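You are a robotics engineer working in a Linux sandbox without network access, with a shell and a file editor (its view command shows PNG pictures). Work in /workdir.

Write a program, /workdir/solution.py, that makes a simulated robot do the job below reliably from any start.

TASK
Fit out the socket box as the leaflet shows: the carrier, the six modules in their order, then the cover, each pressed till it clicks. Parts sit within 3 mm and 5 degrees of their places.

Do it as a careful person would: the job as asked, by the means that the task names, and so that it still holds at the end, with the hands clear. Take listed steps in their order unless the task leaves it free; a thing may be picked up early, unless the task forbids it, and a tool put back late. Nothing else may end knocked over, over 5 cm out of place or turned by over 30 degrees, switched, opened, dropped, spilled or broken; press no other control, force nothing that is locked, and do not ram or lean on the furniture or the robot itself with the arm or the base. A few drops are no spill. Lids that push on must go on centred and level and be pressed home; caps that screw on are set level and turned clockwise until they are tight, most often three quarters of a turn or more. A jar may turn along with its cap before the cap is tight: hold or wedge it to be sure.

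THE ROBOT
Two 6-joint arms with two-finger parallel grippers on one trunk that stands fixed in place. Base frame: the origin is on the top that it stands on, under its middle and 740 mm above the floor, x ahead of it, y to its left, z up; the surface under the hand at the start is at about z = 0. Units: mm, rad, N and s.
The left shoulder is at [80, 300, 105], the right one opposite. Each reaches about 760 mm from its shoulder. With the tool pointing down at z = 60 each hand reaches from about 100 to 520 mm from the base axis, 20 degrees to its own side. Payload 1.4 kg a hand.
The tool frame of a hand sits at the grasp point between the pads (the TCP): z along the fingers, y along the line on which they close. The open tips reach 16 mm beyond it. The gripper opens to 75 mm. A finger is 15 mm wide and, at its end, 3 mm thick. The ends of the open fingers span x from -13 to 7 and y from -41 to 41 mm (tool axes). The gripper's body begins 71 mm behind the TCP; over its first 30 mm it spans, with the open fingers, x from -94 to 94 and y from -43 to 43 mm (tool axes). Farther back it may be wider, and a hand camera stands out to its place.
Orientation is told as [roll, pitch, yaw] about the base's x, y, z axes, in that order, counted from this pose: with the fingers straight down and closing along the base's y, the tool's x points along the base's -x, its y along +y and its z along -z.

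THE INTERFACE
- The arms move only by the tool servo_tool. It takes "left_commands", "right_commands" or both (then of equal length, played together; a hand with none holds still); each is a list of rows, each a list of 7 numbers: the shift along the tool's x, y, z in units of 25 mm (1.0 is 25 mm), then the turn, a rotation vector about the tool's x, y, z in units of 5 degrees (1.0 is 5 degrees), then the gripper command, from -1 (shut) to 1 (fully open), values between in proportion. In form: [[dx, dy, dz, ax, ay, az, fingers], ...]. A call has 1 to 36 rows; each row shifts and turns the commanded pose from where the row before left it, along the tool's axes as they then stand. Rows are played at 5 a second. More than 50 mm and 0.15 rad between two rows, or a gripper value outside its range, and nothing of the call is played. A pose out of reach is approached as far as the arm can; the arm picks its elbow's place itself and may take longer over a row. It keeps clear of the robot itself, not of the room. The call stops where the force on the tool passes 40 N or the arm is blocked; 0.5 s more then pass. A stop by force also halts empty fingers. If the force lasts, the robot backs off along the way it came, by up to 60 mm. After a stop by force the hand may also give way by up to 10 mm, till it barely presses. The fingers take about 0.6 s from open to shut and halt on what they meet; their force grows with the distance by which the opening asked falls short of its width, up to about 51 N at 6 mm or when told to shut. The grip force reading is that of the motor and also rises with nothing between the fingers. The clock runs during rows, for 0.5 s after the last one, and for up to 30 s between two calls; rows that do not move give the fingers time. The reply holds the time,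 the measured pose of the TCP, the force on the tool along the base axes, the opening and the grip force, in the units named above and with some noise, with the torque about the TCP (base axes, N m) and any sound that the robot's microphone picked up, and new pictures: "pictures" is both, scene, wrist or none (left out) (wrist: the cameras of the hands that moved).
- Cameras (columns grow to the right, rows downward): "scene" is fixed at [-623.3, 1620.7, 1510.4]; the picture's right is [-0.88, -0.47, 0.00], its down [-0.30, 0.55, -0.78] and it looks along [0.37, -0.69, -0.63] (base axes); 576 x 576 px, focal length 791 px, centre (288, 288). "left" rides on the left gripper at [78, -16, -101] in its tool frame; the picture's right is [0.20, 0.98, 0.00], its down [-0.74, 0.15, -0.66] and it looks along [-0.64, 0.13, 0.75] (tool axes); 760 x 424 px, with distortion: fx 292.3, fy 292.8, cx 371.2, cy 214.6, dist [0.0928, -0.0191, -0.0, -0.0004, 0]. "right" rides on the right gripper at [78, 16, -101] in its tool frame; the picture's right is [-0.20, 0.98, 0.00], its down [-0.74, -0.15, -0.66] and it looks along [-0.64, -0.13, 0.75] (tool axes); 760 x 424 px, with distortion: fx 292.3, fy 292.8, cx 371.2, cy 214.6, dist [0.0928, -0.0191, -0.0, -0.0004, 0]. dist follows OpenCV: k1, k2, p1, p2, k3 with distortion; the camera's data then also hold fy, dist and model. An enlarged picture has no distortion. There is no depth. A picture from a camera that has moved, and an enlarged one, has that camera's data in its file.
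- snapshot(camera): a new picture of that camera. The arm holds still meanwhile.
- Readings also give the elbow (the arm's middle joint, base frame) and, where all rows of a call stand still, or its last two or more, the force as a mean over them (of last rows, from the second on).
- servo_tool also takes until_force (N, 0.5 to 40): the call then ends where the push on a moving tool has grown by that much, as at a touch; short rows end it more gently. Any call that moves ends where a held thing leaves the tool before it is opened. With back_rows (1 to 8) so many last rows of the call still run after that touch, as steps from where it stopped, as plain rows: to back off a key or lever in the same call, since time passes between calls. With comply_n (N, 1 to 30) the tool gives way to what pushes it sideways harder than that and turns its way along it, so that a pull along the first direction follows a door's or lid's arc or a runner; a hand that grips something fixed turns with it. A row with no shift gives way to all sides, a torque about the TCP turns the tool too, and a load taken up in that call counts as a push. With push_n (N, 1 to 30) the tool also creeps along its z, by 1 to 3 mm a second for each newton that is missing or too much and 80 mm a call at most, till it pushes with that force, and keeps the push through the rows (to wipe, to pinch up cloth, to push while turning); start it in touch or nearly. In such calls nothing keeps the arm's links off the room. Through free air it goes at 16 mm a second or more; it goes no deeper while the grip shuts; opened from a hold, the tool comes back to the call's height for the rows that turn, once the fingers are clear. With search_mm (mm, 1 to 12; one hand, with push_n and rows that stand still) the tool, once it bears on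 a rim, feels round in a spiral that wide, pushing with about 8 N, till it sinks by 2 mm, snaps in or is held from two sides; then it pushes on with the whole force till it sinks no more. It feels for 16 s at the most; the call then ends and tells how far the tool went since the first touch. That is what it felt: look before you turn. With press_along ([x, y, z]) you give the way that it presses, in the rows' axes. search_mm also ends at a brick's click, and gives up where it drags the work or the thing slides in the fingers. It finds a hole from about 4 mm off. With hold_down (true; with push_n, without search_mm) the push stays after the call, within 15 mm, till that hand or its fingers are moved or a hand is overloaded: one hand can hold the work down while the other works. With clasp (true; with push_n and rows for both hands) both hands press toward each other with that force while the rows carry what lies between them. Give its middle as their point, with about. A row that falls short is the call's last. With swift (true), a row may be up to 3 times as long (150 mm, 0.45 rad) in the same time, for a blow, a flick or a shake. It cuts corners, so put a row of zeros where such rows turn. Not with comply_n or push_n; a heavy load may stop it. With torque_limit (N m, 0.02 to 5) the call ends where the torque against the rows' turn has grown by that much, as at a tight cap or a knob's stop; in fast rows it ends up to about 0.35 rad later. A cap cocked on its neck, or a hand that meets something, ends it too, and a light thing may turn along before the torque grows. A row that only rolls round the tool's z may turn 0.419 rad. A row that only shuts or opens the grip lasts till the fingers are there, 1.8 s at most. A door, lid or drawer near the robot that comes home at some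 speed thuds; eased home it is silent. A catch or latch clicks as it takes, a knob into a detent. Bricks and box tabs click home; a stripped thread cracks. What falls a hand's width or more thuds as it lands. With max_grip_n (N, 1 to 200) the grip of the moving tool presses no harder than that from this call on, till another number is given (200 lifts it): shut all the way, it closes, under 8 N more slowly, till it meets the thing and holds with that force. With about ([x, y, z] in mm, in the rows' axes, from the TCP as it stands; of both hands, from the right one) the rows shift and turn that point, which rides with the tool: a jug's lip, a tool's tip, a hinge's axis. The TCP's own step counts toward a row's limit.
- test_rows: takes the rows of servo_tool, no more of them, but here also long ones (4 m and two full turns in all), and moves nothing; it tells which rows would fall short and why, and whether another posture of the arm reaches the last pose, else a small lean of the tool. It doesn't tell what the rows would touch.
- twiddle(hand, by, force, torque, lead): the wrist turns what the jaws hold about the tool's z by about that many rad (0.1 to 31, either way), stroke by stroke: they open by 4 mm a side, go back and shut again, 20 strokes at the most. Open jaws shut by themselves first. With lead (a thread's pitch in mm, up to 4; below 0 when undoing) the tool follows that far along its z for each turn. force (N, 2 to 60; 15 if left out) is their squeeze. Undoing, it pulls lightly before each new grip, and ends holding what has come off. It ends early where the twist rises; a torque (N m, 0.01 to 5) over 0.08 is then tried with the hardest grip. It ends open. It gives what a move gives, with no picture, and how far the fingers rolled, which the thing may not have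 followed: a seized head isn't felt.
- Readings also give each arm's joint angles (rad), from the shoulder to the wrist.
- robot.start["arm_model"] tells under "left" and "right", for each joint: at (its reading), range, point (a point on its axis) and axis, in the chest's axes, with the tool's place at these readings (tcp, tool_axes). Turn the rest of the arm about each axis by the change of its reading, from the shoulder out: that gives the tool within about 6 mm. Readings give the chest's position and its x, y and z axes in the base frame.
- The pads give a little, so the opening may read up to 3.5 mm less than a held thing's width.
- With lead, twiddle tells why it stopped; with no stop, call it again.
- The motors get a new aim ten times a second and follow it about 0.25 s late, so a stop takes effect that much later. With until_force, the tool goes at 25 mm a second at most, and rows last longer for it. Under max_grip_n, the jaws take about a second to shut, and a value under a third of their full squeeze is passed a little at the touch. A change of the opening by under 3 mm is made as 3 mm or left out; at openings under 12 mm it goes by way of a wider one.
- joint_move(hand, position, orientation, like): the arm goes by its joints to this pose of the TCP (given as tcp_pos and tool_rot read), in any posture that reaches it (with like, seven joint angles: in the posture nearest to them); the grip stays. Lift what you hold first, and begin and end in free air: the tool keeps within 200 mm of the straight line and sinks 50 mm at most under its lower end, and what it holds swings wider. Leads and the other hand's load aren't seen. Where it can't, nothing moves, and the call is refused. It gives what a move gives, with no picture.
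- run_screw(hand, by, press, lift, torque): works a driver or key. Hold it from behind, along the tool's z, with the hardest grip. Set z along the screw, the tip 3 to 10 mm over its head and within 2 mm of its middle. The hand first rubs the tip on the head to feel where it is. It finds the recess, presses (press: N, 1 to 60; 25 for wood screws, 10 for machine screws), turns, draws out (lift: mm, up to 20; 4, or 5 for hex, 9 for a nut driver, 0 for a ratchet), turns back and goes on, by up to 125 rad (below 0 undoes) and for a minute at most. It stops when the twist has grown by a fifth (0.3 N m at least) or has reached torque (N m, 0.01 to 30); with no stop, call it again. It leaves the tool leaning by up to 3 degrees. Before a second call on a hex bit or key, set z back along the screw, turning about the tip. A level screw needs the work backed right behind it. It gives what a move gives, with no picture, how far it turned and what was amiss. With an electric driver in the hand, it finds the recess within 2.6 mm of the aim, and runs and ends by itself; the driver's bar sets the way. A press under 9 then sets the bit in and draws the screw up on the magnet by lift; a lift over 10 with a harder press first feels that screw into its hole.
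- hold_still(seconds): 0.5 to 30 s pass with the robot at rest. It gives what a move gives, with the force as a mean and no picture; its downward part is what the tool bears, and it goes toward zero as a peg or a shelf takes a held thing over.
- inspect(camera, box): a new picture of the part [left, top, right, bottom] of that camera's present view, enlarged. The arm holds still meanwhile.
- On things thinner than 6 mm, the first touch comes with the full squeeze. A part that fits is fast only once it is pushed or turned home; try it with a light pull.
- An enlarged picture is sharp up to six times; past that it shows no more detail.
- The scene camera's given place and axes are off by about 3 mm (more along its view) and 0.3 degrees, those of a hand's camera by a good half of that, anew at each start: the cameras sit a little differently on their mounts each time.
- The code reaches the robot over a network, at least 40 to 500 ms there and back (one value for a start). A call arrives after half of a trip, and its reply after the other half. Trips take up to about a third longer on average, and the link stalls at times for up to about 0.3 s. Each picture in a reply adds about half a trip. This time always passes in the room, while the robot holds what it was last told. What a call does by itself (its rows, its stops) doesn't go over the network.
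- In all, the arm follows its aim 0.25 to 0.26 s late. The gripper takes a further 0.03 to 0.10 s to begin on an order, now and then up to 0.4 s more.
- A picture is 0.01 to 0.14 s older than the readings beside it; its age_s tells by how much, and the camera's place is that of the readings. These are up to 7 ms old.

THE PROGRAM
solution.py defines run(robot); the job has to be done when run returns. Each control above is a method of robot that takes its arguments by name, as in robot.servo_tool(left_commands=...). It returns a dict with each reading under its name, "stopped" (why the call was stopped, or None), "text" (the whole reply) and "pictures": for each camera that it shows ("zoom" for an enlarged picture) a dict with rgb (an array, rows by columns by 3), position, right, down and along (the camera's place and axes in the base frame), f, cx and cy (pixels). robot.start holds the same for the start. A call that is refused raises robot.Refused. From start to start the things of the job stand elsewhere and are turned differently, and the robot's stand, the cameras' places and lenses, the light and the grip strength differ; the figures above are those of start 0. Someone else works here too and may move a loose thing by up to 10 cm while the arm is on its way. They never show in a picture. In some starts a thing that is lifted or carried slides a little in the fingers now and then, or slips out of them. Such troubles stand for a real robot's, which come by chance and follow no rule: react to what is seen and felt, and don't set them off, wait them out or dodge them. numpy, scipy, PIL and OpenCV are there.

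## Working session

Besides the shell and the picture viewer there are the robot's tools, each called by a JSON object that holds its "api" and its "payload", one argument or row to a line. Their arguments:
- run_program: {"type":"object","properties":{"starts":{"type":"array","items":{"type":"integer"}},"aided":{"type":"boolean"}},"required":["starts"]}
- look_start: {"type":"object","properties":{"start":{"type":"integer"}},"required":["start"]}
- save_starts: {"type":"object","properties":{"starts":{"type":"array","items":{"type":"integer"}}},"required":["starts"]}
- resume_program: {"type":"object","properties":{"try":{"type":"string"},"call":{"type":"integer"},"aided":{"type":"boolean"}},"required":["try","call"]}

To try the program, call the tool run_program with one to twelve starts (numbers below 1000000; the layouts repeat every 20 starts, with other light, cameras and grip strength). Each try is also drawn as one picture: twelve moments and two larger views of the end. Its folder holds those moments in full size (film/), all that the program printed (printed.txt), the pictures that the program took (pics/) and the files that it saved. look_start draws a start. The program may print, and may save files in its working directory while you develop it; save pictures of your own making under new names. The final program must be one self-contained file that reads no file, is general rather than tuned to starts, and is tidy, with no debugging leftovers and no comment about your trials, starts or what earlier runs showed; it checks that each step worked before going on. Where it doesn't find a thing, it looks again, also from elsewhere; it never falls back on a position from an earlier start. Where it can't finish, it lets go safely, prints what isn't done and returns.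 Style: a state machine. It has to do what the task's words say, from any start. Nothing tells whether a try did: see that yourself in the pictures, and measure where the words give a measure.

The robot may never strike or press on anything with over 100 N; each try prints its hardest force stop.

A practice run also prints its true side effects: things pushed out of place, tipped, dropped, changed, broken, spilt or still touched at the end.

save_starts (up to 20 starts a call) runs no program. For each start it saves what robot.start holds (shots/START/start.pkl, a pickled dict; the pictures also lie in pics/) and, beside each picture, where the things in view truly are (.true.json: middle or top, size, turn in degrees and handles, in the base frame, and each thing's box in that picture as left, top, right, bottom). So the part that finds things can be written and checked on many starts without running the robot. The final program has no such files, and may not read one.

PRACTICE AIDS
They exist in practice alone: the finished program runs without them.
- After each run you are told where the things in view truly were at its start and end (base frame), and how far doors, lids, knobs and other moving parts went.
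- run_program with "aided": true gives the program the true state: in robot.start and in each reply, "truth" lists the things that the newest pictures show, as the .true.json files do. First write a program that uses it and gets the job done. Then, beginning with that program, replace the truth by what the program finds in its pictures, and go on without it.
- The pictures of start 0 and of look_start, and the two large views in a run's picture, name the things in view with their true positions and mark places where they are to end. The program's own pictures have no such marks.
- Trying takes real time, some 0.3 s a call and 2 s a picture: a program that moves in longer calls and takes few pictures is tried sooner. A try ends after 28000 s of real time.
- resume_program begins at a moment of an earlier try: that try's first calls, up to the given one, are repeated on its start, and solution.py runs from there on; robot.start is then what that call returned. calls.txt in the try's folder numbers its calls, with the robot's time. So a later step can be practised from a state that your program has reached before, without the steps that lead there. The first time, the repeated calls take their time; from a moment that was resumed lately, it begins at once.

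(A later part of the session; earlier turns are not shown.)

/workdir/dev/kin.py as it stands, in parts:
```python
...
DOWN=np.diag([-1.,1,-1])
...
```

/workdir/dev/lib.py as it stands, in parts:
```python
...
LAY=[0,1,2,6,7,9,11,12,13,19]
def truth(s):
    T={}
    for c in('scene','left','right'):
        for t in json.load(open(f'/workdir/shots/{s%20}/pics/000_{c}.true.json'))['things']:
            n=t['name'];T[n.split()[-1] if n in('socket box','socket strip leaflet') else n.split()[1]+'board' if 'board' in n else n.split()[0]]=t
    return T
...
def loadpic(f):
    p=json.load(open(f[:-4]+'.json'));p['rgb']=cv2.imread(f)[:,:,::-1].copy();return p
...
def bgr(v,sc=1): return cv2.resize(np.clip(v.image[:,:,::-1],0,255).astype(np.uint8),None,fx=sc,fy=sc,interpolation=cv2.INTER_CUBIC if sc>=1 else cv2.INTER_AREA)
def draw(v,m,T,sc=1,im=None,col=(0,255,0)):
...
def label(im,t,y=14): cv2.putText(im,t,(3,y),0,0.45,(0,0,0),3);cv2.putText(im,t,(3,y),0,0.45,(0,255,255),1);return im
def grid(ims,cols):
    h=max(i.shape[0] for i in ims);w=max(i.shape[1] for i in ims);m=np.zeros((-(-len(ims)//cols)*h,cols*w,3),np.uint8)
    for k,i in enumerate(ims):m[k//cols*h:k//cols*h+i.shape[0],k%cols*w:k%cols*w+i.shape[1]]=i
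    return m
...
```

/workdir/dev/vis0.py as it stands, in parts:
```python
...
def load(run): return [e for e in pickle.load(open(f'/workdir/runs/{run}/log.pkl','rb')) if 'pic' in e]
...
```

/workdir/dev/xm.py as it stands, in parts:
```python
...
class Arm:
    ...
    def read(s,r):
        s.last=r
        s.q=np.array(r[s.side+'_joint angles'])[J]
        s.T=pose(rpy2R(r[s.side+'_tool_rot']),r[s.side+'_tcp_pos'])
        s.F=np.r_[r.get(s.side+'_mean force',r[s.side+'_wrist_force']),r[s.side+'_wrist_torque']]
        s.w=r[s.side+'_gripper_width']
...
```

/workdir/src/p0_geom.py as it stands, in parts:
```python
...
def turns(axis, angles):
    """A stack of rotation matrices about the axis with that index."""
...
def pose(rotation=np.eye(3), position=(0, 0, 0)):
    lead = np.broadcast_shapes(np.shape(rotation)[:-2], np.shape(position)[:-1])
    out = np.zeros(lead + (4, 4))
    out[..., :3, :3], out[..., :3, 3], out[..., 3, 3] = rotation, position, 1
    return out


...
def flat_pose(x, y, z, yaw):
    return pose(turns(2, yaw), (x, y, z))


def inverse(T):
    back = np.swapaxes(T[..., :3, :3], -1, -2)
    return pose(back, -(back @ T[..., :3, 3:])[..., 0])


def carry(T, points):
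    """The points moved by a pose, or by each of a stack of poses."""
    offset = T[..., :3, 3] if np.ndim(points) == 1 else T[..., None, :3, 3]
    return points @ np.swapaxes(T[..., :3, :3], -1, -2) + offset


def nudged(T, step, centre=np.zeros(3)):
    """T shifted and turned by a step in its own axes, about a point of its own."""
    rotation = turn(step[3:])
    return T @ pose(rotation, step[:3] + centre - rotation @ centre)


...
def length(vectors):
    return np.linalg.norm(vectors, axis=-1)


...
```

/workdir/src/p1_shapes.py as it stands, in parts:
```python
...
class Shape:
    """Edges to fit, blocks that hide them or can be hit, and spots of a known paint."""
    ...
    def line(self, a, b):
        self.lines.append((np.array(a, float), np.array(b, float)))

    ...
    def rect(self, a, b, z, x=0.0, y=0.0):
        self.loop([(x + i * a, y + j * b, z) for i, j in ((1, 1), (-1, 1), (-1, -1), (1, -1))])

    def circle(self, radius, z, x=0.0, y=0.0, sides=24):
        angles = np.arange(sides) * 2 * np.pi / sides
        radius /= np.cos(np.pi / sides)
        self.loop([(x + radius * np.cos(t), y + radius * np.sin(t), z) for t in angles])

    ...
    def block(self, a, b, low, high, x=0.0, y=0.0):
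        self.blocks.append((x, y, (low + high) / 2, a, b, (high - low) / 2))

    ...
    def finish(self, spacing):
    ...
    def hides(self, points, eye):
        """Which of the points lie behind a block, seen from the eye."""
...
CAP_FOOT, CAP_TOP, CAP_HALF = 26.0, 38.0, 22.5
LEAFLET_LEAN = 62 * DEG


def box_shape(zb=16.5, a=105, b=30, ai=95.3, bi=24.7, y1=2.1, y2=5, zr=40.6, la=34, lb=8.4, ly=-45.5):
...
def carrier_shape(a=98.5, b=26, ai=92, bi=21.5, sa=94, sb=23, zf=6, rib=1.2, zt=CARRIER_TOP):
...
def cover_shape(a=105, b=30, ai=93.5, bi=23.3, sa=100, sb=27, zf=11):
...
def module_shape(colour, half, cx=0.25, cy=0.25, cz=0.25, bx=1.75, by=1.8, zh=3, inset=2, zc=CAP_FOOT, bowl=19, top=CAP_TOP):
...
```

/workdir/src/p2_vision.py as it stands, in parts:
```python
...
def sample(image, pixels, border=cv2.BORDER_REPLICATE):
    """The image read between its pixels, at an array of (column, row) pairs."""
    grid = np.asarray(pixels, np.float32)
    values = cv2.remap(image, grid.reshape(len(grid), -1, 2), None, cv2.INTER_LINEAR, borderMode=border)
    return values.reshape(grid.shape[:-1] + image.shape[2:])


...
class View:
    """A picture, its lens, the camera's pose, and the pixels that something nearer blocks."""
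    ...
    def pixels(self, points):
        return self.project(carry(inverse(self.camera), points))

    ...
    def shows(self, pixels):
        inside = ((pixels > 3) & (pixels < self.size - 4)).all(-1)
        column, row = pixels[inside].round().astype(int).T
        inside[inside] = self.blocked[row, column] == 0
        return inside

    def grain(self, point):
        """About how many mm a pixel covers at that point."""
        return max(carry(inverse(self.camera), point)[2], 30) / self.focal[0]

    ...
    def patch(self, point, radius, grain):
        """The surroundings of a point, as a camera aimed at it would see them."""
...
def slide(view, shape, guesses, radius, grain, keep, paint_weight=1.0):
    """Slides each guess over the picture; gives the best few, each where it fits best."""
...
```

View /tmp/m.png

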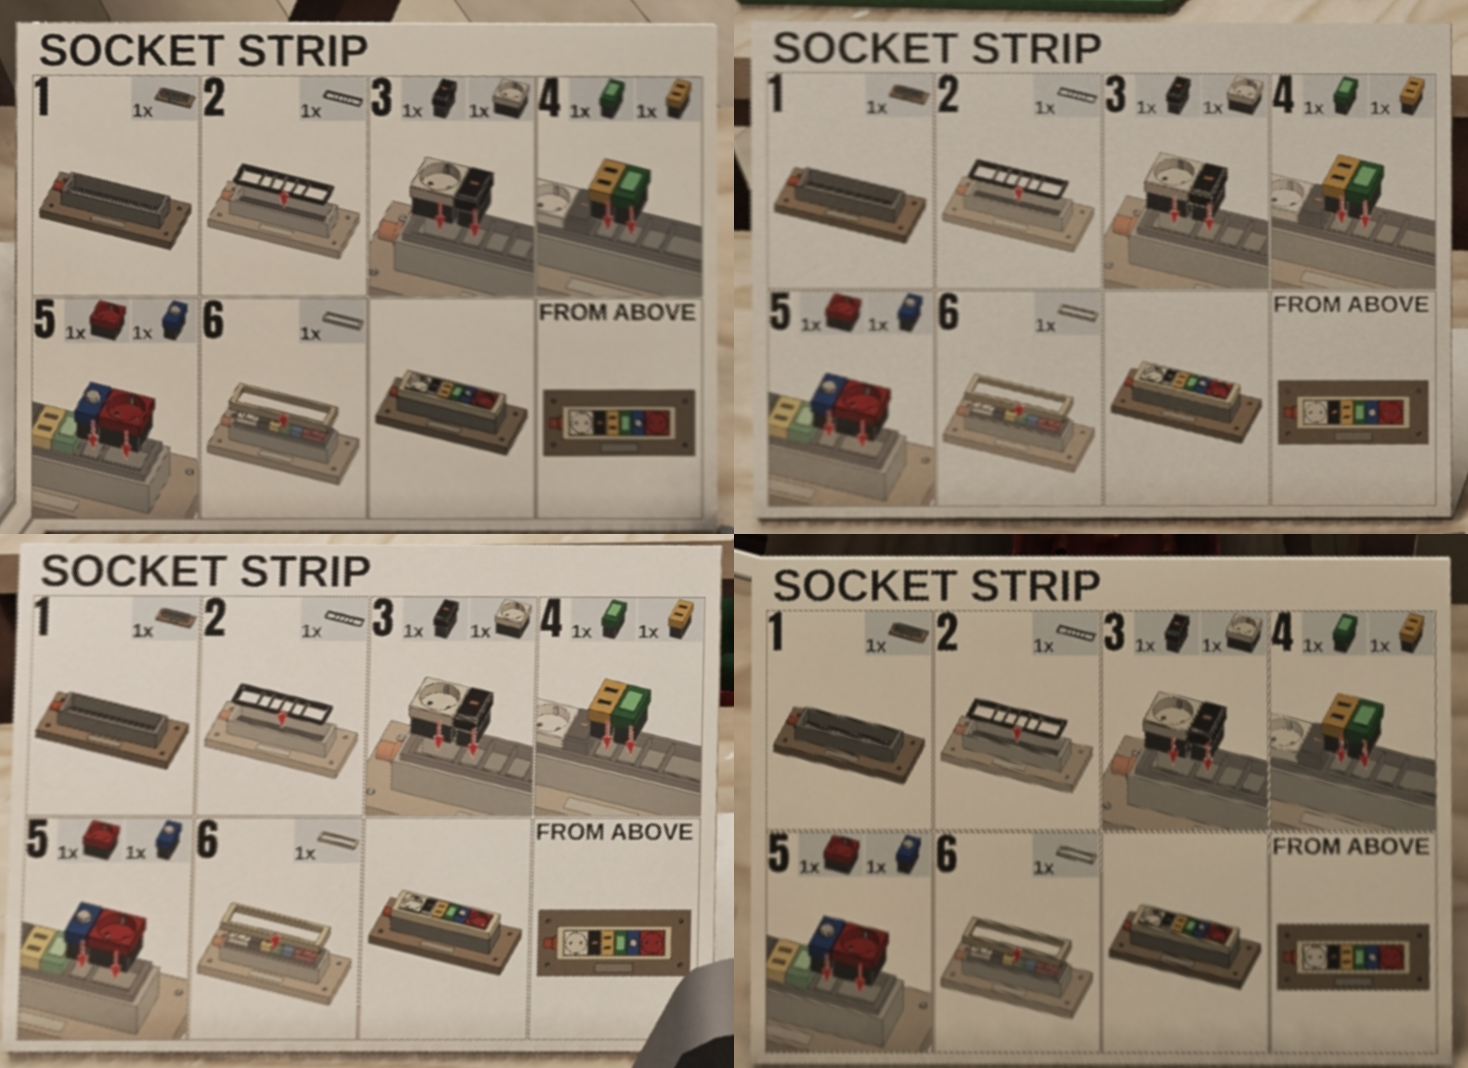

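```bash
cd /workdir/src; python3 - <<'E'
s=open('p1_shapes.py').read()
s=s.replace("LEAFLET_LEAN = 62 * DEG\n","SHEET = pose(turns(0, 60 * DEG), (0, -96, 2))\n")
s+='''def leaflet_shape():
    """The sheet's outline, its panels and the drawing from above, on the leaning stand."""
    s = Shape()
    s.block(210, 96, -2, -1)
    sheet = Shape()
    sheet.rect(210, 152.5, 0, y=152.5)
    sheet.rect(45.5, 19.7, 0, 151.5, 63)
    for u in (-100.3, 0, 100.3):
        sheet.line((u, 7, 0), (u, 272, 0))
    for t in (140, 272):
        sheet.line((-200, t, 0), (200, t, 0))
    s.lines = [(carry(SHEET, a), carry(SHEET, b)) for a, b in sheet.lines]
    return s.finish(6)


'''
open('p1_shapes.py','w').write(s)
E
cat > p3_kin.py <<'E'
# ---------------------------------------------------------------- the arms' geometry

# Joint angles here count from the pose with the upper arm upright and the rest pointing
# ahead, about z, y, y, y, z and x, and are alike for both arms.
SHOULDER, UPPER_ARM = np.array([20.0, 0, 105]), np.array([0, 0, 264.0])
FOREARM, WRIST = np.array([245.0, 0, 60]), np.array([74.0, 0, 0])
FLANGE = pose([[0, 0, 1], [0, 1, 0], [-1, 0, 0]], (166.3, 0, -44))
JOINT_LOW = np.array([-2.58, -1.536, -1.536, -1.536, -1.536, -2.059])
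JOINT_HIGH = np.array([2.58, 2.059, 1.484, 1.536, 1.536, 2.059])
FULL_OPEN, TIP = 75.0, 16.0

# Balls (x, z, radius) that fill a finger, and balls (x, y, z, radius) round the rest of the hand.
FINGER_BALLS = np.array([(5.5, 14.5, 1.5), (-3.5, 14.5, 1.5), (4, 4, 3), (-6, 4, 3), (-14, 4, 3),
                         (3, -8, 5), (-12, -8, 5), (-25, -8, 5), (0, -24, 10), (-18, -24, 10),
                         (-35, -24, 10), (-2, -45, 14), (-28, -45, 14), (-54, -45, 14), (-84, -60, 13)])
HAND_BALLS = np.array([(-82, 30, -74, 17), (-82, -30, -74, 17), (0, 30, -72, 17), (0, -30, -72, 17),
                       (-80, 0, -92, 21), (-44, 0, -95, 36), (-44, 0, -130, 36), (-44, 0, -166, 48),
                       (20, 10, -115, 14), (50, 13, -115, 14), (84, 17, -108, 21)], float)


def finger_hulls(width):
    """The corners of the two fingers, in tool axes."""
    outline = [(7, 16, 3), (-5, 16, 3), (9, -12, 12), (-34, -12, 12), (10, -38, 26), (10, -62, 26), (-94, -55, 26)]
    return [np.array([(x, side * (width / 2 + depth), z) for x, z, thick in outline for depth in (0, thick)])
            for side in (1, -1)]


def body_hull():
    return (-41, 0, -80) + CORNERS * (53, 50, 22)


def to_segment(points, a, b):
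    """Distances of points (n, k, 3) from the segments a to b (n, 3)."""
    way, offsets = (b - a)[:, None], points - a[:, None]
    share = np.clip((offsets * way).sum(-1) / (way * way).sum(-1), 0, 1)
    return length(offsets - share[..., None] * way)


class Obstacles:
    """Blocks on the table, each a pose and its half sizes."""

    def __init__(self, blocks):
        self.blocks = blocks

    def distance(self, points, radii):
        """The least gap between the balls and the blocks or the table, for each set of balls."""
        gap = (points[..., 2] - radii).min(-1)
        low, high = points.min((0, 1)) - 100, points.max((0, 1)) + 100
        points = points.astype(np.float32)
        for placed, half in self.blocks:
            reach = np.abs(placed[:3, :3]) @ half
            if (placed[:3, 3] + reach > low).all() and (placed[:3, 3] - reach < high).all():
                out = np.abs(carry(inverse(placed).astype(np.float32), points)) - np.float32(half)
                x, y, z = out[..., 0], out[..., 1], out[..., 2]
                outside = np.sqrt(np.maximum(x, 0) ** 2 + np.maximum(y, 0) ** 2 + np.maximum(z, 0) ** 2)
                inside = np.minimum(np.maximum(np.maximum(x, y), z), 0)
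                gap = np.minimum(gap, (outside + inside - radii).min(-1))
        return gap


class Chain:
    """One arm's kinematics. The joints as read differ from the true ones by the calibration."""

    def __init__(self, side):
        self.side = side
        self.sign = 1 if side == 'left' else -1
        self.base = np.array([60.0, 300.0 * self.sign, 0.0])
        self.calibration = np.zeros(15)

    def frames(self, q):
        """The shoulder, elbow, wrist pitch and wrist points, the last link's axes and the tool."""
        heading = turns(2, q[..., 0])
        upper, fore, last = (heading @ turns(1, q[..., 1:k].sum(-1)) for k in (2, 3, 4))
        shoulder = self.base + heading @ SHOULDER
        elbow = shoulder + upper @ UPPER_ARM
        pitch = elbow + fore @ FOREARM
        wrist = pitch + last @ WRIST
        tool = pose(last @ turns(2, q[..., 4]) @ turns(0, q[..., 5]), wrist) @ FLANGE
        return shoulder, elbow, pitch, wrist, last, tool

    def forward(self, q):
        return self.frames(q)[-1]

    def backward(self, tool):
        """The joints for a tool pose; not a number where it is out of reach."""
        flange = tool @ inverse(FLANGE)
        wrist = flange[..., :3, 3] - self.base
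        heading = np.arctan2(wrist[..., 1], wrist[..., 0])
        M = turns(2, -heading) @ flange[..., :3, :3]
        pitch = np.arctan2(-M[..., 2, 0], M[..., 0, 0])
        pitch = np.where(pitch < -np.pi / 2, pitch + 2 * np.pi, pitch)
        out = length(wrist[..., :2]) - SHOULDER[0] - WRIST[0] * np.cos(pitch)
        up = wrist[..., 2] - SHOULDER[2] + WRIST[0] * np.sin(pitch)
        a, b, c = UPPER_ARM[2], length(FOREARM), np.hypot(out, up)
        cosine = (a * a + c * c - b * b) / (2 * a * c)
        upper = np.arctan2(out, up) - np.arccos(np.where(np.abs(cosine) < 1, cosine, np.nan))
        fore = np.arctan2(out - a * np.sin(upper), up - a * np.cos(upper)) - np.arctan2(FOREARM[0], FOREARM[2])
        fore = np.where(fore < -np.pi, fore + 2 * np.pi, fore)
        return np.stack([heading, upper, fore - upper, pitch - fore, np.arcsin(np.clip(M[..., 1, 0], -1, 1)),
                         np.arctan2(-M[..., 1, 2], M[..., 1, 1])], -1)

    def offsets(self, q, calibration):
        """True less read joint angles: a fixed part, and a sag that grows with the overhang."""
        shoulder, elbow, pitch, _, _, tool = self.frames(q)
        ahead = turns(2, q[..., 0])[..., 0]
        hand = carry(tool, np.array([-40.0, 0, -110]))
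        levers = [((mass - joint) * ahead).sum(-1) / 250
                  for mass, joint in (((hand + pitch + elbow) / 3, shoulder), ((hand + pitch) / 2, elbow), (hand, pitch))]
        zero = np.zeros(q.shape[:-1])
        return calibration[:6] + np.stack([zero, *(c * v for c, v in zip(calibration[6:9], levers)), zero, zero], -1)

    def tool_at(self, q, calibration=None):
        """Where the tool truly is when the joints read q."""
        calibration = self.calibration if calibration is None else calibration
        return nudged(self.forward(q + self.offsets(q, calibration)), calibration[9:])

    def joints_for(self, tool):
        """What the joints read when the tool truly is at that pose."""
        q = self.backward(tool @ inverse(nudged(np.eye(4), self.calibration[9:])))
        return q - self.offsets(q - self.offsets(q, self.calibration), self.calibration)

    @staticmethod
    def slack(q):
        """The least angle left to a joint's limit."""
        return np.nan_to_num(np.minimum(q - JOINT_LOW, JOINT_HIGH - q).min(-1), nan=-1)

    def hand_balls(self, width, load=None):
        x, z, radius = FINGER_BALLS.T
        balls = [np.c_[x, side * (width / 2 + np.minimum(radius, 12)), z, radius] for side in (1, -1)]
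        balls.append(HAND_BALLS * (1, -self.sign, 1, 1))
        return np.vstack(balls if load is None else balls + [load])

    def clearance(self, q, obstacles, width, load=None):
        """The least gap of the arm, the hand and its load to the room and the arm itself."""
        shoulder, elbow, pitch, wrist, last, _ = self.frames(q + self.offsets(q, self.calibration))
        hand = self.hand_balls(width, load)
        points = carry(self.tool_at(q), hand[:, :3])
        links = np.stack([wrist + 40 * last[..., 2], pitch, 0.67 * pitch + 0.33 * elbow,
                          0.33 * pitch + 0.67 * elbow, elbow, (elbow + shoulder) / 2], 1)
        gap = obstacles.distance(np.concatenate([points, links], 1), np.r_[hand[:, 3], 48, 48, 40, 40, 55, 50])
        bulky = (hand[:, 3] > 12) | (np.arange(len(hand)) >= 2 * len(FINGER_BALLS))
        for a, b, radius in ((shoulder, elbow, 36), (self.base + 0 * shoulder, shoulder, 50)):
            gap = np.minimum(gap, (to_segment(points[:, bulky], a, b) - hand[bulky, 3] - radius).min(1))
        camera = points[:, None, 2 * len(FINGER_BALLS) + len(HAND_BALLS) - 1]
        return np.minimum(gap, to_segment(camera, elbow, pitch)[:, 0] - 45)

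    def between(self, a, b, stride):
        """Joint angles from a to b, so spaced that no part of the hand moves farther than the stride."""
        sweep = carry(self.forward(np.linspace(a, b, 5)), np.array([(0, 0, 30), (100, 0, -100), (-100, 0, -70)]))
        steps = length(np.diff(sweep, axis=0)).max() * 4 / stride
        return np.linspace(a, b, int(steps) + 2)

    def route(self, start, goal, obstacles, width, load, rng):
        """Joint angles to pass on a clear way from start to goal, or None."""
        ends = self.clearance(np.array([start, goal]), obstacles, width, load)
        tips = self.forward(np.array([start, goal]))[:, :3, 3]

        def shortfall(a, b, wanted):
            path = self.between(a, b, 14)
            away = length(self.forward(path)[:, None, :3, 3] - tips)
            needed = np.minimum(wanted, (ends - 2 + 0.12 * away).min(1))
            return (needed - self.clearance(path, obstacles, width, load)).max()

        def raised(q, amount):
            lift = rng.uniform(0, 1, 3) * amount
            via = q + (0, -lift[0], lift[0] * rng.uniform(-0.5, 1.2) - 0.6 * lift[1], 0.6 * lift[1], 0, 0)
            return np.clip(via + rng.normal(size=6) * 0.25 * lift[2], JOINT_LOW + 0.08, JOINT_HIGH - 0.08)

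        for wanted, tries in ((25, 40), (15, 60), (7, 150)):
            if shortfall(start, goal, wanted) <= 0:
                return [goal]
            heads, tails = [start], [goal]
            for k in range(tries):
                amount, share = 0.25 + 1.0 * k / tries, rng.uniform(0, 0.6)
                head, tail = raised(start + share * (goal - start), amount), raised(goal + share * (start - goal), amount)
                if shortfall(start, head, wanted) <= 0:
                    heads.append(head)
                    for via in tails[:1] + tails[:0:-1][:4]:
                        if shortfall(head, via, wanted) <= 0:
                            return [head, via, goal]
                if shortfall(tail, goal, wanted) <= 0:
                    tails.append(tail)
                    for via in heads[:1] + heads[:0:-1][:4]:
                        if shortfall(via, tail, wanted) <= 0:
                            return [via, tail, goal]
        return None


E
cat >> /workdir/dev/lib.py <<'E'
def read_pose(r,side): return pose(Rotation.from_euler('xyz',r[side+'_tool_rot']).as_matrix()@DOWN,r[side+'_tcp_pos'])
def mount(side,s=0):
    st=pickle.load(open(f'/workdir/shots/{s%20}/start.pkl','rb'));return inverse(read_pose(st,side))@View.of(st['pictures'][side]).camera
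MOUNT={s:mount(s) for s in('left','right')}
def handview(p,side,w):
    v=View.of(p);T=v.camera@inverse(MOUNT[side]);v.block([carry(T,h) for h in finger_hulls(w)+[body_hull()]],2.5);v.side=side;v.q=Chain(side).backward(T);return v
E
cat > /tmp/g.py <<'E'
import sys;sys.path.insert(0,'/workdir/dev')
from lib import *
L=pickle.load(open('/workdir/runs/008_start6/log.pkl','rb'))
for side in('left','right'):
    c=Chain(side);q=np.array([e['q'] for e in L if e['side']==side]);T=np.array([e['T'] for e in L if e['side']==side])
    s=-c.sign;a=(q-[0,0,np.pi/2,0,np.pi/2,0])*[s,1,1,1,-s,s]
    b=c.backward(T);print(np.abs(a-b).max(0)*1000,np.abs(c.forward(b)-T).max())
c.calibration=np.random.normal(size=15)*np.r_[[.03]*9,2,2,2,.01,.01,.01];print(np.abs(c.joints_for(c.tool_at(b))-b).max())
ob=Obstacles([(flat_pose(250,0,30,1),np.array([140,60,30]))]*12)
t=time.time();g=c.clearance(np.tile(b,(50,1)),ob,50);print(len(g),time.time()-t,g[:len(b)])
t=time.time();g=c.clearance(b,ob,50);print(len(g),time.time()-t)
ims=[]
for f,side,w in[('000_right','right',75),('000_left','left',75),('070_right','right',0),('025_left','left',0)]:
    v=handview(loadpic(f'/workdir/runs/008_start6/pics/{f}.png'),side,w);im=bgr(v);im[v.blocked>0,1]+=50;ims.append(im)
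cv2.imwrite('/tmp/m.png',grid(ims,2))
E
python3 /tmp/g.py
```

```text
[1.5  2.11 2.19 2.14 1.73 2.68] 1.4210854715202004e-13
[1.44 1.74 4.86 2.69 2.18 2.39] 1.7053025658242404e-13
3.9215400131187295e-05
1900 0.0370631217956543 [ 64.65  63.97  45.41  24.19  24.19  22.7   22.7   23.01  23.01  23.55  23.55  58.57  58.57  58.69  58.69  58.53  58.53  58.49  58.49  98.34  98.34  73.1   73.1  122.98 122.98  66.59  66.59
 129.47 129.47  59.47  59.47  97.    97.   107.41 107.41  87.76  87.76  44.81]
38 0.0017535686492919922
```

View /tmp/m.png

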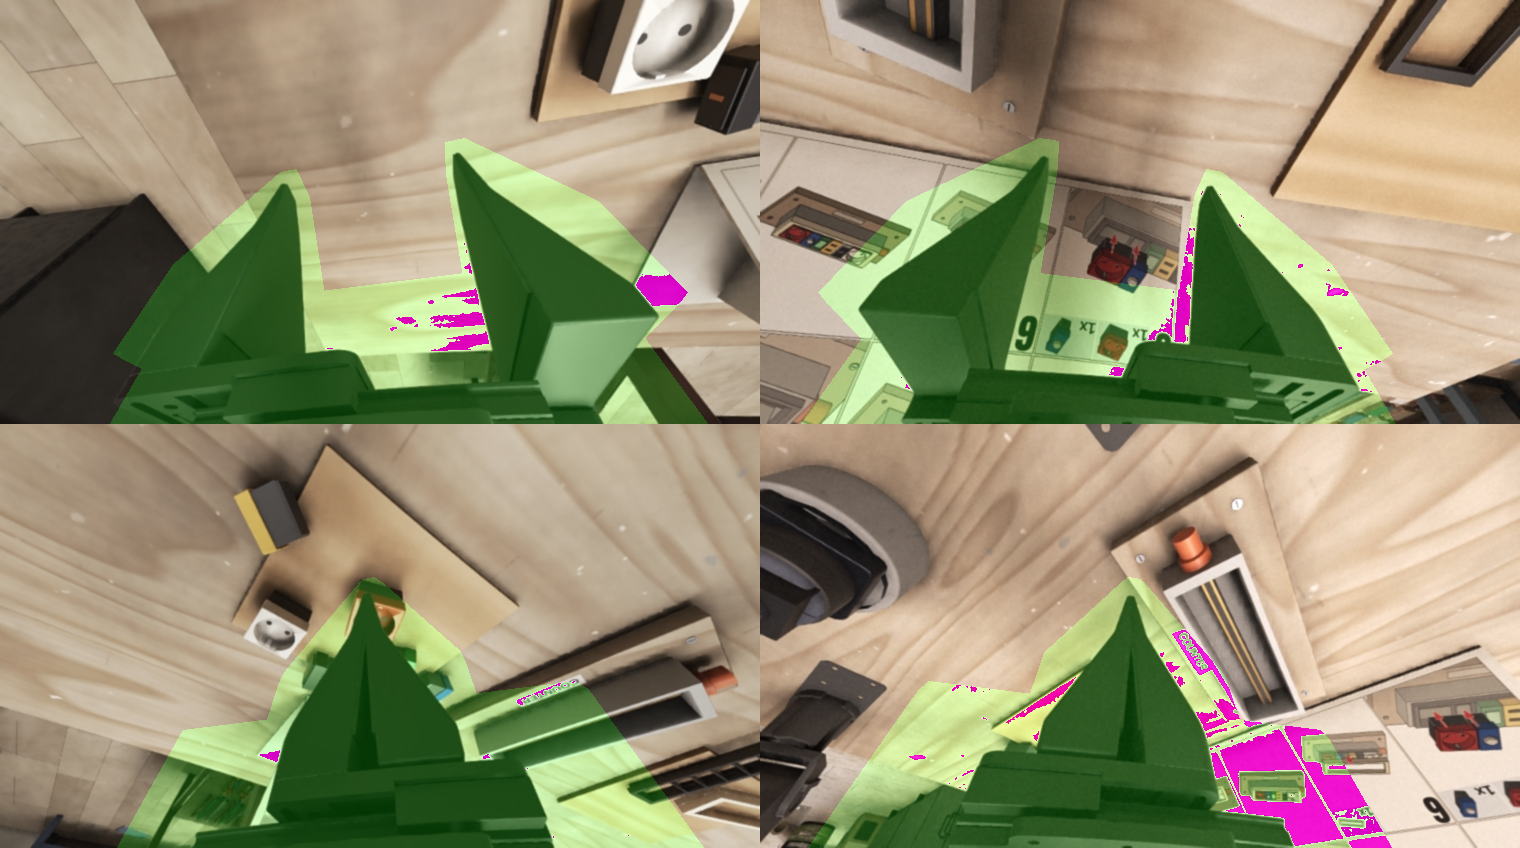

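```bash
cd /workdir/src; python3 - <<'E'
s=open('p3_kin.py').read()
s=s.replace("[(7, 16, 3), (-5, 16, 3), (9, -12, 12), (-34, -12, 12), (10, -38, 26), (10, -62, 26), (-94, -55, 26)]","[(7, 16, 3), (-5, 16, 3), (8, -12, 8), (-34, -12, 8), (9, -45, 21), (9, -76, 21), (-94, -58, 21)]")
s=s.replace("(-41, 0, -80) + CORNERS * (53, 50, 22)","(-42, 0, -86) + CORNERS * (52, 44, 15)")
open('p3_kin.py','w').write(s)
E
cat > /tmp/g.py <<'E'
import sys;sys.path.insert(0,'/workdir/dev')
from lib import *
MOD={c:module_shape('dark' if c=='black' else c,22.5 if c in('white','red') else 11.25) for c in('white','black','yellow','green','blue','red')}
def guesses(m,c,rests):
    out=[]
    for R,span in rests:
        for yaw in np.arange(0,span,10)*DEG:
            Q=turns(2,yaw)@R;out.append(pose(Q,c-Q@m.centre))
    return out
def prior(T,sig):
    R=T[:3,:3];A=np.kron(np.eye(2),R);return A.T@np.diag(np.array(sig,float)**-2)@A
RES=[];ims=[];t0=time.time()
for s in LAY:
    T=truth(s)
    for f in sorted(glob.glob(f'/workdir/runs/008_start{s}/pics/*[tt].png'))[4:]:
        side='left' if 'left' in f else 'right'
        v=handview(loadpic(f),side,0)
        for c,m in MOD.items():
            ctr=np.array(T[c]['centre']);u=v.pixels(ctr+CORNERS*22)
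            if not v.shows(u).all() or v.grain(ctr)>1.15 or (v.camera[2,3]-ctr[2])/length(v.camera[:3,3]-ctr)<.6:continue
            tl=T[c]['tilt'];rests=[(np.eye(3),180)] if tl<40 else [(turns(1,tl*DEG),360)]
            G=slide(v,m,guesses(m,ctr,rests),26,1.0,3,0)
            F=[Fit(v,m,g,prior(g,(20,20,8,.1,.1,.3)),[3,2,1.5,1],False) for g in G]
            b=max(F,key=lambda f:f.edges)
            px=v.pixels(carry(b.pose,m.spot_points));ok=v.shows(px)&~m.hides(m.spot_points,carry(inverse(b.pose),v.camera[:3,3]))
            RES.append(dict(s=s,f=f,c=c,e=b.edges,pose=b.pose,rgb=sample(v.image,px[ok]),paint=m.spot_paints[ok],side=side))
            p=v.patch(carry(b.pose,m.centre),45,.6);ims.append(label(draw(p,m,b.pose),f'{s} {b.edges:.2f}'))
print(len(RES),time.time()-t0)
pickle.dump(RES,open('/tmp/res.pkl','wb'))
cv2.imwrite('/tmp/m.png',grid(ims[::max(1,len(ims)//88)][:88],11))
E
python3 /tmp/g.py
```

```text
Traceback (most recent call last):
  File "/tmp/g.py", line 19, in <module>
    ctr=np.array(T[c]['centre']);u=v.pixels(ctr+CORNERS*22)
                 ~^^^
KeyError: 'black'
```

View /tmp/m.png

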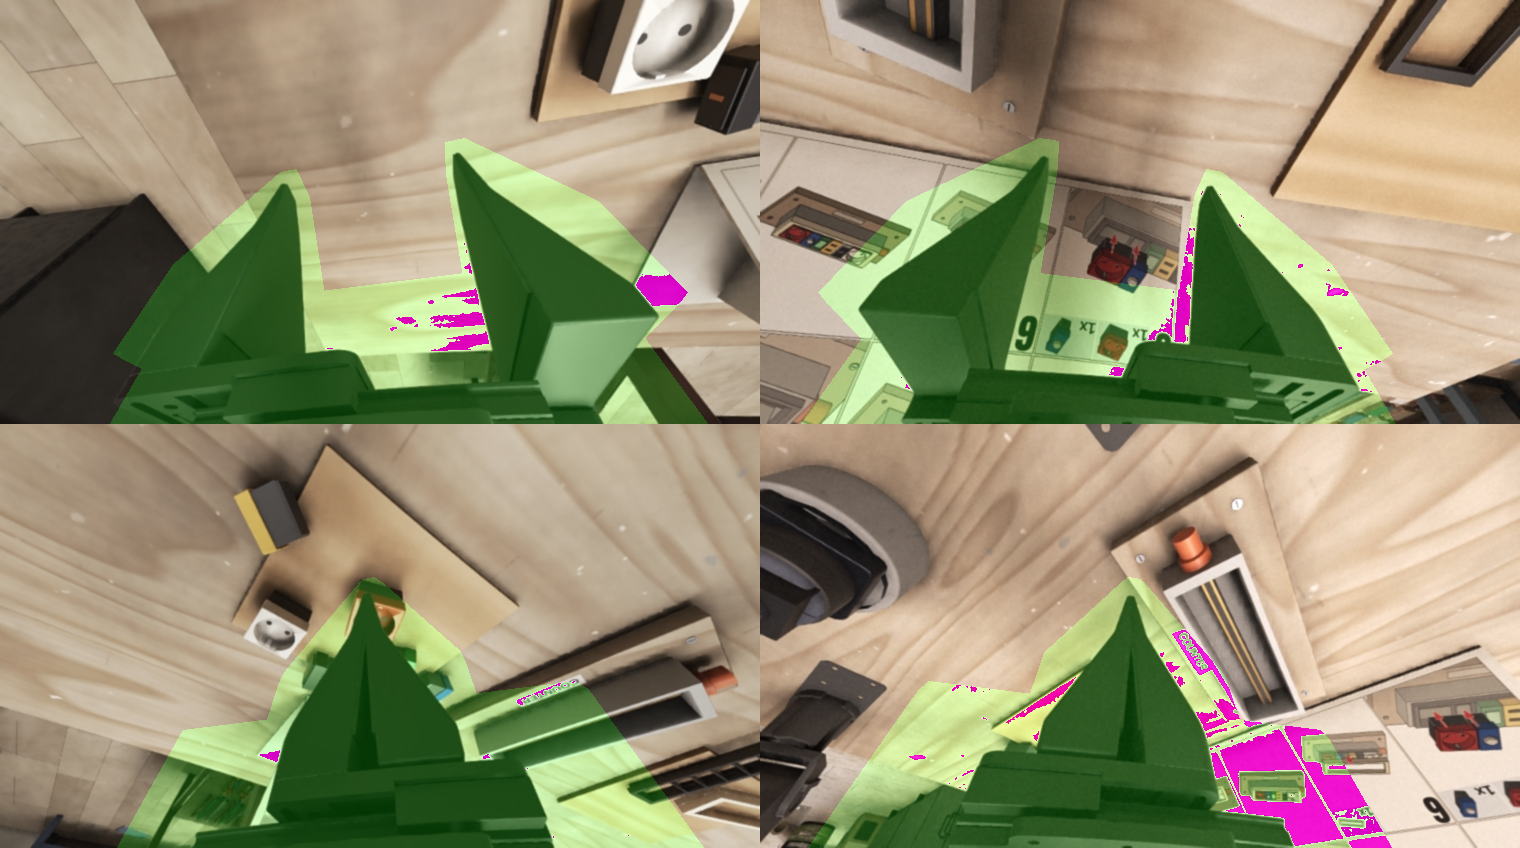

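```bash
cd /workdir; sed -i "s/            ctr=np.array(T\[c\]/            if c not in T:continue\n            ctr=np.array(T[c]/" /tmp/g.py; python3 /tmp/g.py
```

```text
127 12.30098271369934
```

View /tmp/m.png

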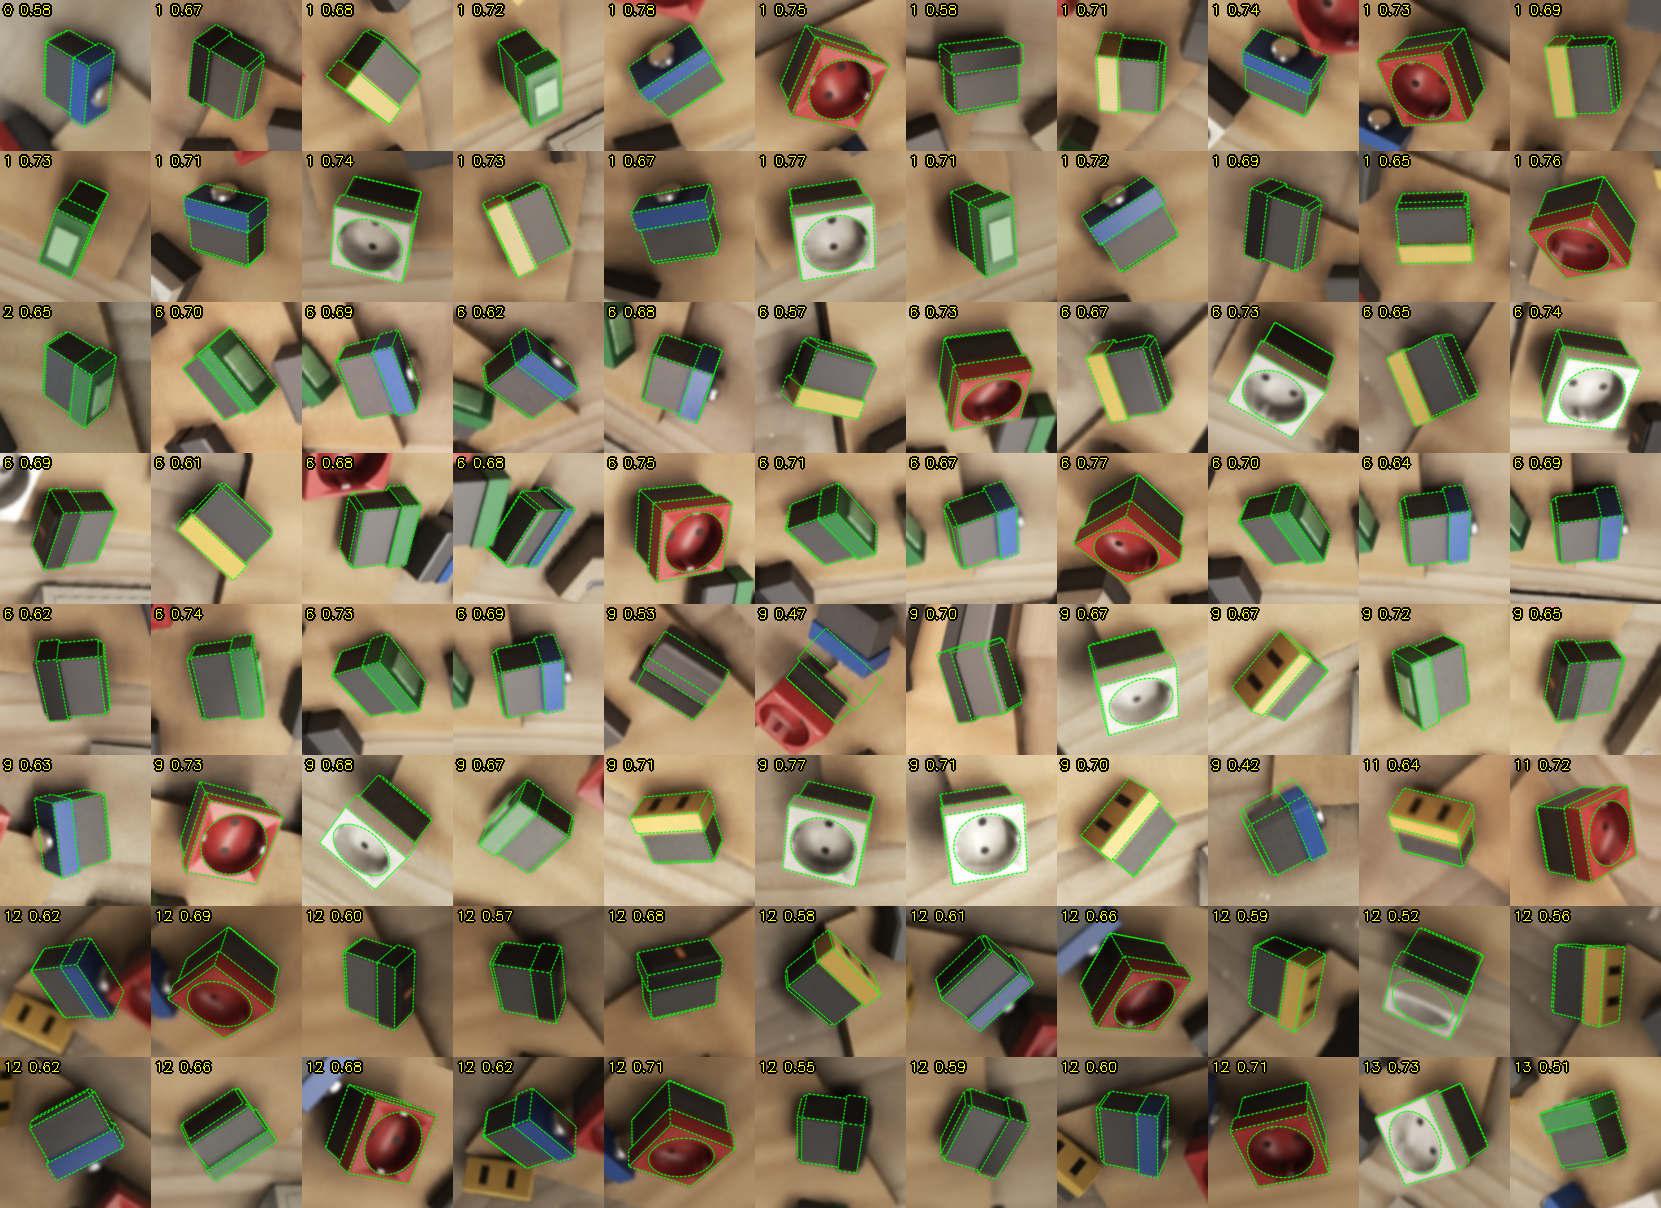

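```bash
cd /workdir; cat > /tmp/g2.py <<'E'
import sys;sys.path.insert(0,'/workdir/dev')
from lib import *
RES=pickle.load(open('/tmp/res.pkl','rb'))
W={};BG=[];BD=[];EXTRA=[]
gx,gy=np.meshgrid(np.arange(120,400,8),np.arange(-450,500,8));G=np.c_[gx.ravel(),gy.ravel(),0*gx.ravel()]
cov=cover_shape();car=carrier_shape();box=box_shape()
for s in LAY:
  T=truth(s)
  for side in('left','right'):
    fs=sorted(glob.glob(f'/workdir/runs/008_start{s}/pics/*{side}.png'))[2:]
    S=[];B=[];E=[];meds=[]
    for f in fs:
        v=handview(loadpic(f),side,0);u=v.pixels(G);ok=v.shows(u)&(length(G-v.camera[:3,3])<400)
        if ok.sum()>50:S.append(sample(v.image,u[ok]));meds.append(np.median(S[-1][:,1]))
        for n,m in(('cover',cov),('carrier',car),('box',box)):
            if n not in T:continue
            t=T[n];P=flat_pose(*t['centre'][:2],t['foot_top_z'][0],t['yaw']*DEG)
            if v.shows(v.pixels(carry(P,m.points))).mean()<.7 or v.grain(P[:3,3])>1.2:continue
            g=slide(v,m,[P@flat_pose(0,0,0,a*DEG) for a in(-4,-2,0,2,4)],30,1.5,1,0)[0];F=Fit(v,m,g,(20,20,15,.07,.07,.1),[3,2,1.5,1],False)
            if F.edges>.55:
                px=v.pixels(carry(F.pose,m.spot_points));ok=v.shows(px)&~m.hides(m.spot_points,carry(inverse(F.pose),v.camera[:3,3]))
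                if ok.any():EXTRA.append(dict(s=s,side=side,e=1,c=n,rgb=sample(v.image,px[ok]),paint=m.spot_paints[ok]))
    if not S:continue
    S=np.vstack(S);W[s,side]=np.median(S,0);print(s,side,W[s,side],np.percentile(meds,[0,100]))
    BG.append((S[::20],W[s,side]))
def feat(rgb,w):
    l=np.log(rgb+8)-np.log(w+8);return l[:,0]-l[:,1],l[:,1]-l[:,2],l.mean(1)
ims=[np.full((800,800,3),255,np.uint8) for _ in range(2)]
def plot(rgb,w,col,r=2):
    a,b,l=feat(rgb,w)
    for x,y,z in zip(a,b,l):
        cv2.circle(ims[0],(int(300+x*400),int(400-y*400)),r,col,-1);cv2.circle(ims[1],(int(600+z*270),int(400-y*400)),r,col,-1)
for im,x0,sx in zip(ims,(300,600),(400,270)):
    for k in np.arange(-2.2,1.3,.2):
        cv2.line(im,(int(x0+k*sx),0),(int(x0+k*sx),800),(220,220,220) if abs(k)>.01 else (0,0,0));cv2.line(im,(0,int(400-k*400)),(800,int(400-k*400)),(220,220,220) if abs(k)>.01 else (0,0,0))
for rgb,w in BG:plot(rgb,w,(140,180,210),1)
C=[(0,0,0),(255,0,255),(0,0,255),(0,200,230),(0,160,0),(255,0,0),(0,120,255)]
for r in RES+EXTRA:
    if r['e']<.62 or (r['s'],r['side']) not in W:continue
    for p in set(r['paint']):plot(r['rgb'][r['paint']==p][::2],W[r['s'],r['side']],(200,200,0) if r['c']=='cover' else C[p],1 if p==0 else 2)
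cv2.imwrite('/tmp/m.png',grid(ims,2))
E
python3 /tmp/g2.py
```

```text
0 left [151.57 135.55 111.5 ] [130.62 139.79]
1 left [168.22 136.15 105.2 ] [106.38 174.77]
1 right [159.75 134.26 106.3 ] [123.67 168.96]
2 left [137.49 125.07 102.39] [ 98.27 140.87]
6 left [190.36 161.38 134.74] [124.4  184.28]
6 right [176.54 152.62 125.2 ] [ 79.16 167.37]
7 left [191.87 168.21 132.84] [131.08 193.62]
9 left [195.69 166.76 134.38] [134.48 193.31]
9 right [184.56 162.45 132.26] [143.83 176.45]
11 left [164.66 136.54 110.2 ] [110.49 155.01]
12 left [138.84 116.14  91.4 ] [ 82.87 137.75]
12 right [128.98 111.17  89.93] [ 78.42 130.1 ]
13 left [166.85 145.19 116.68] [115.85 173.09]
13 right [181.42 156.61 127.25] [126.22 172.87]
19 left [170.47 141.52 110.88] [109.76 163.33]
19 right [162.47 140.9  114.78] [126.14 166.85]
```

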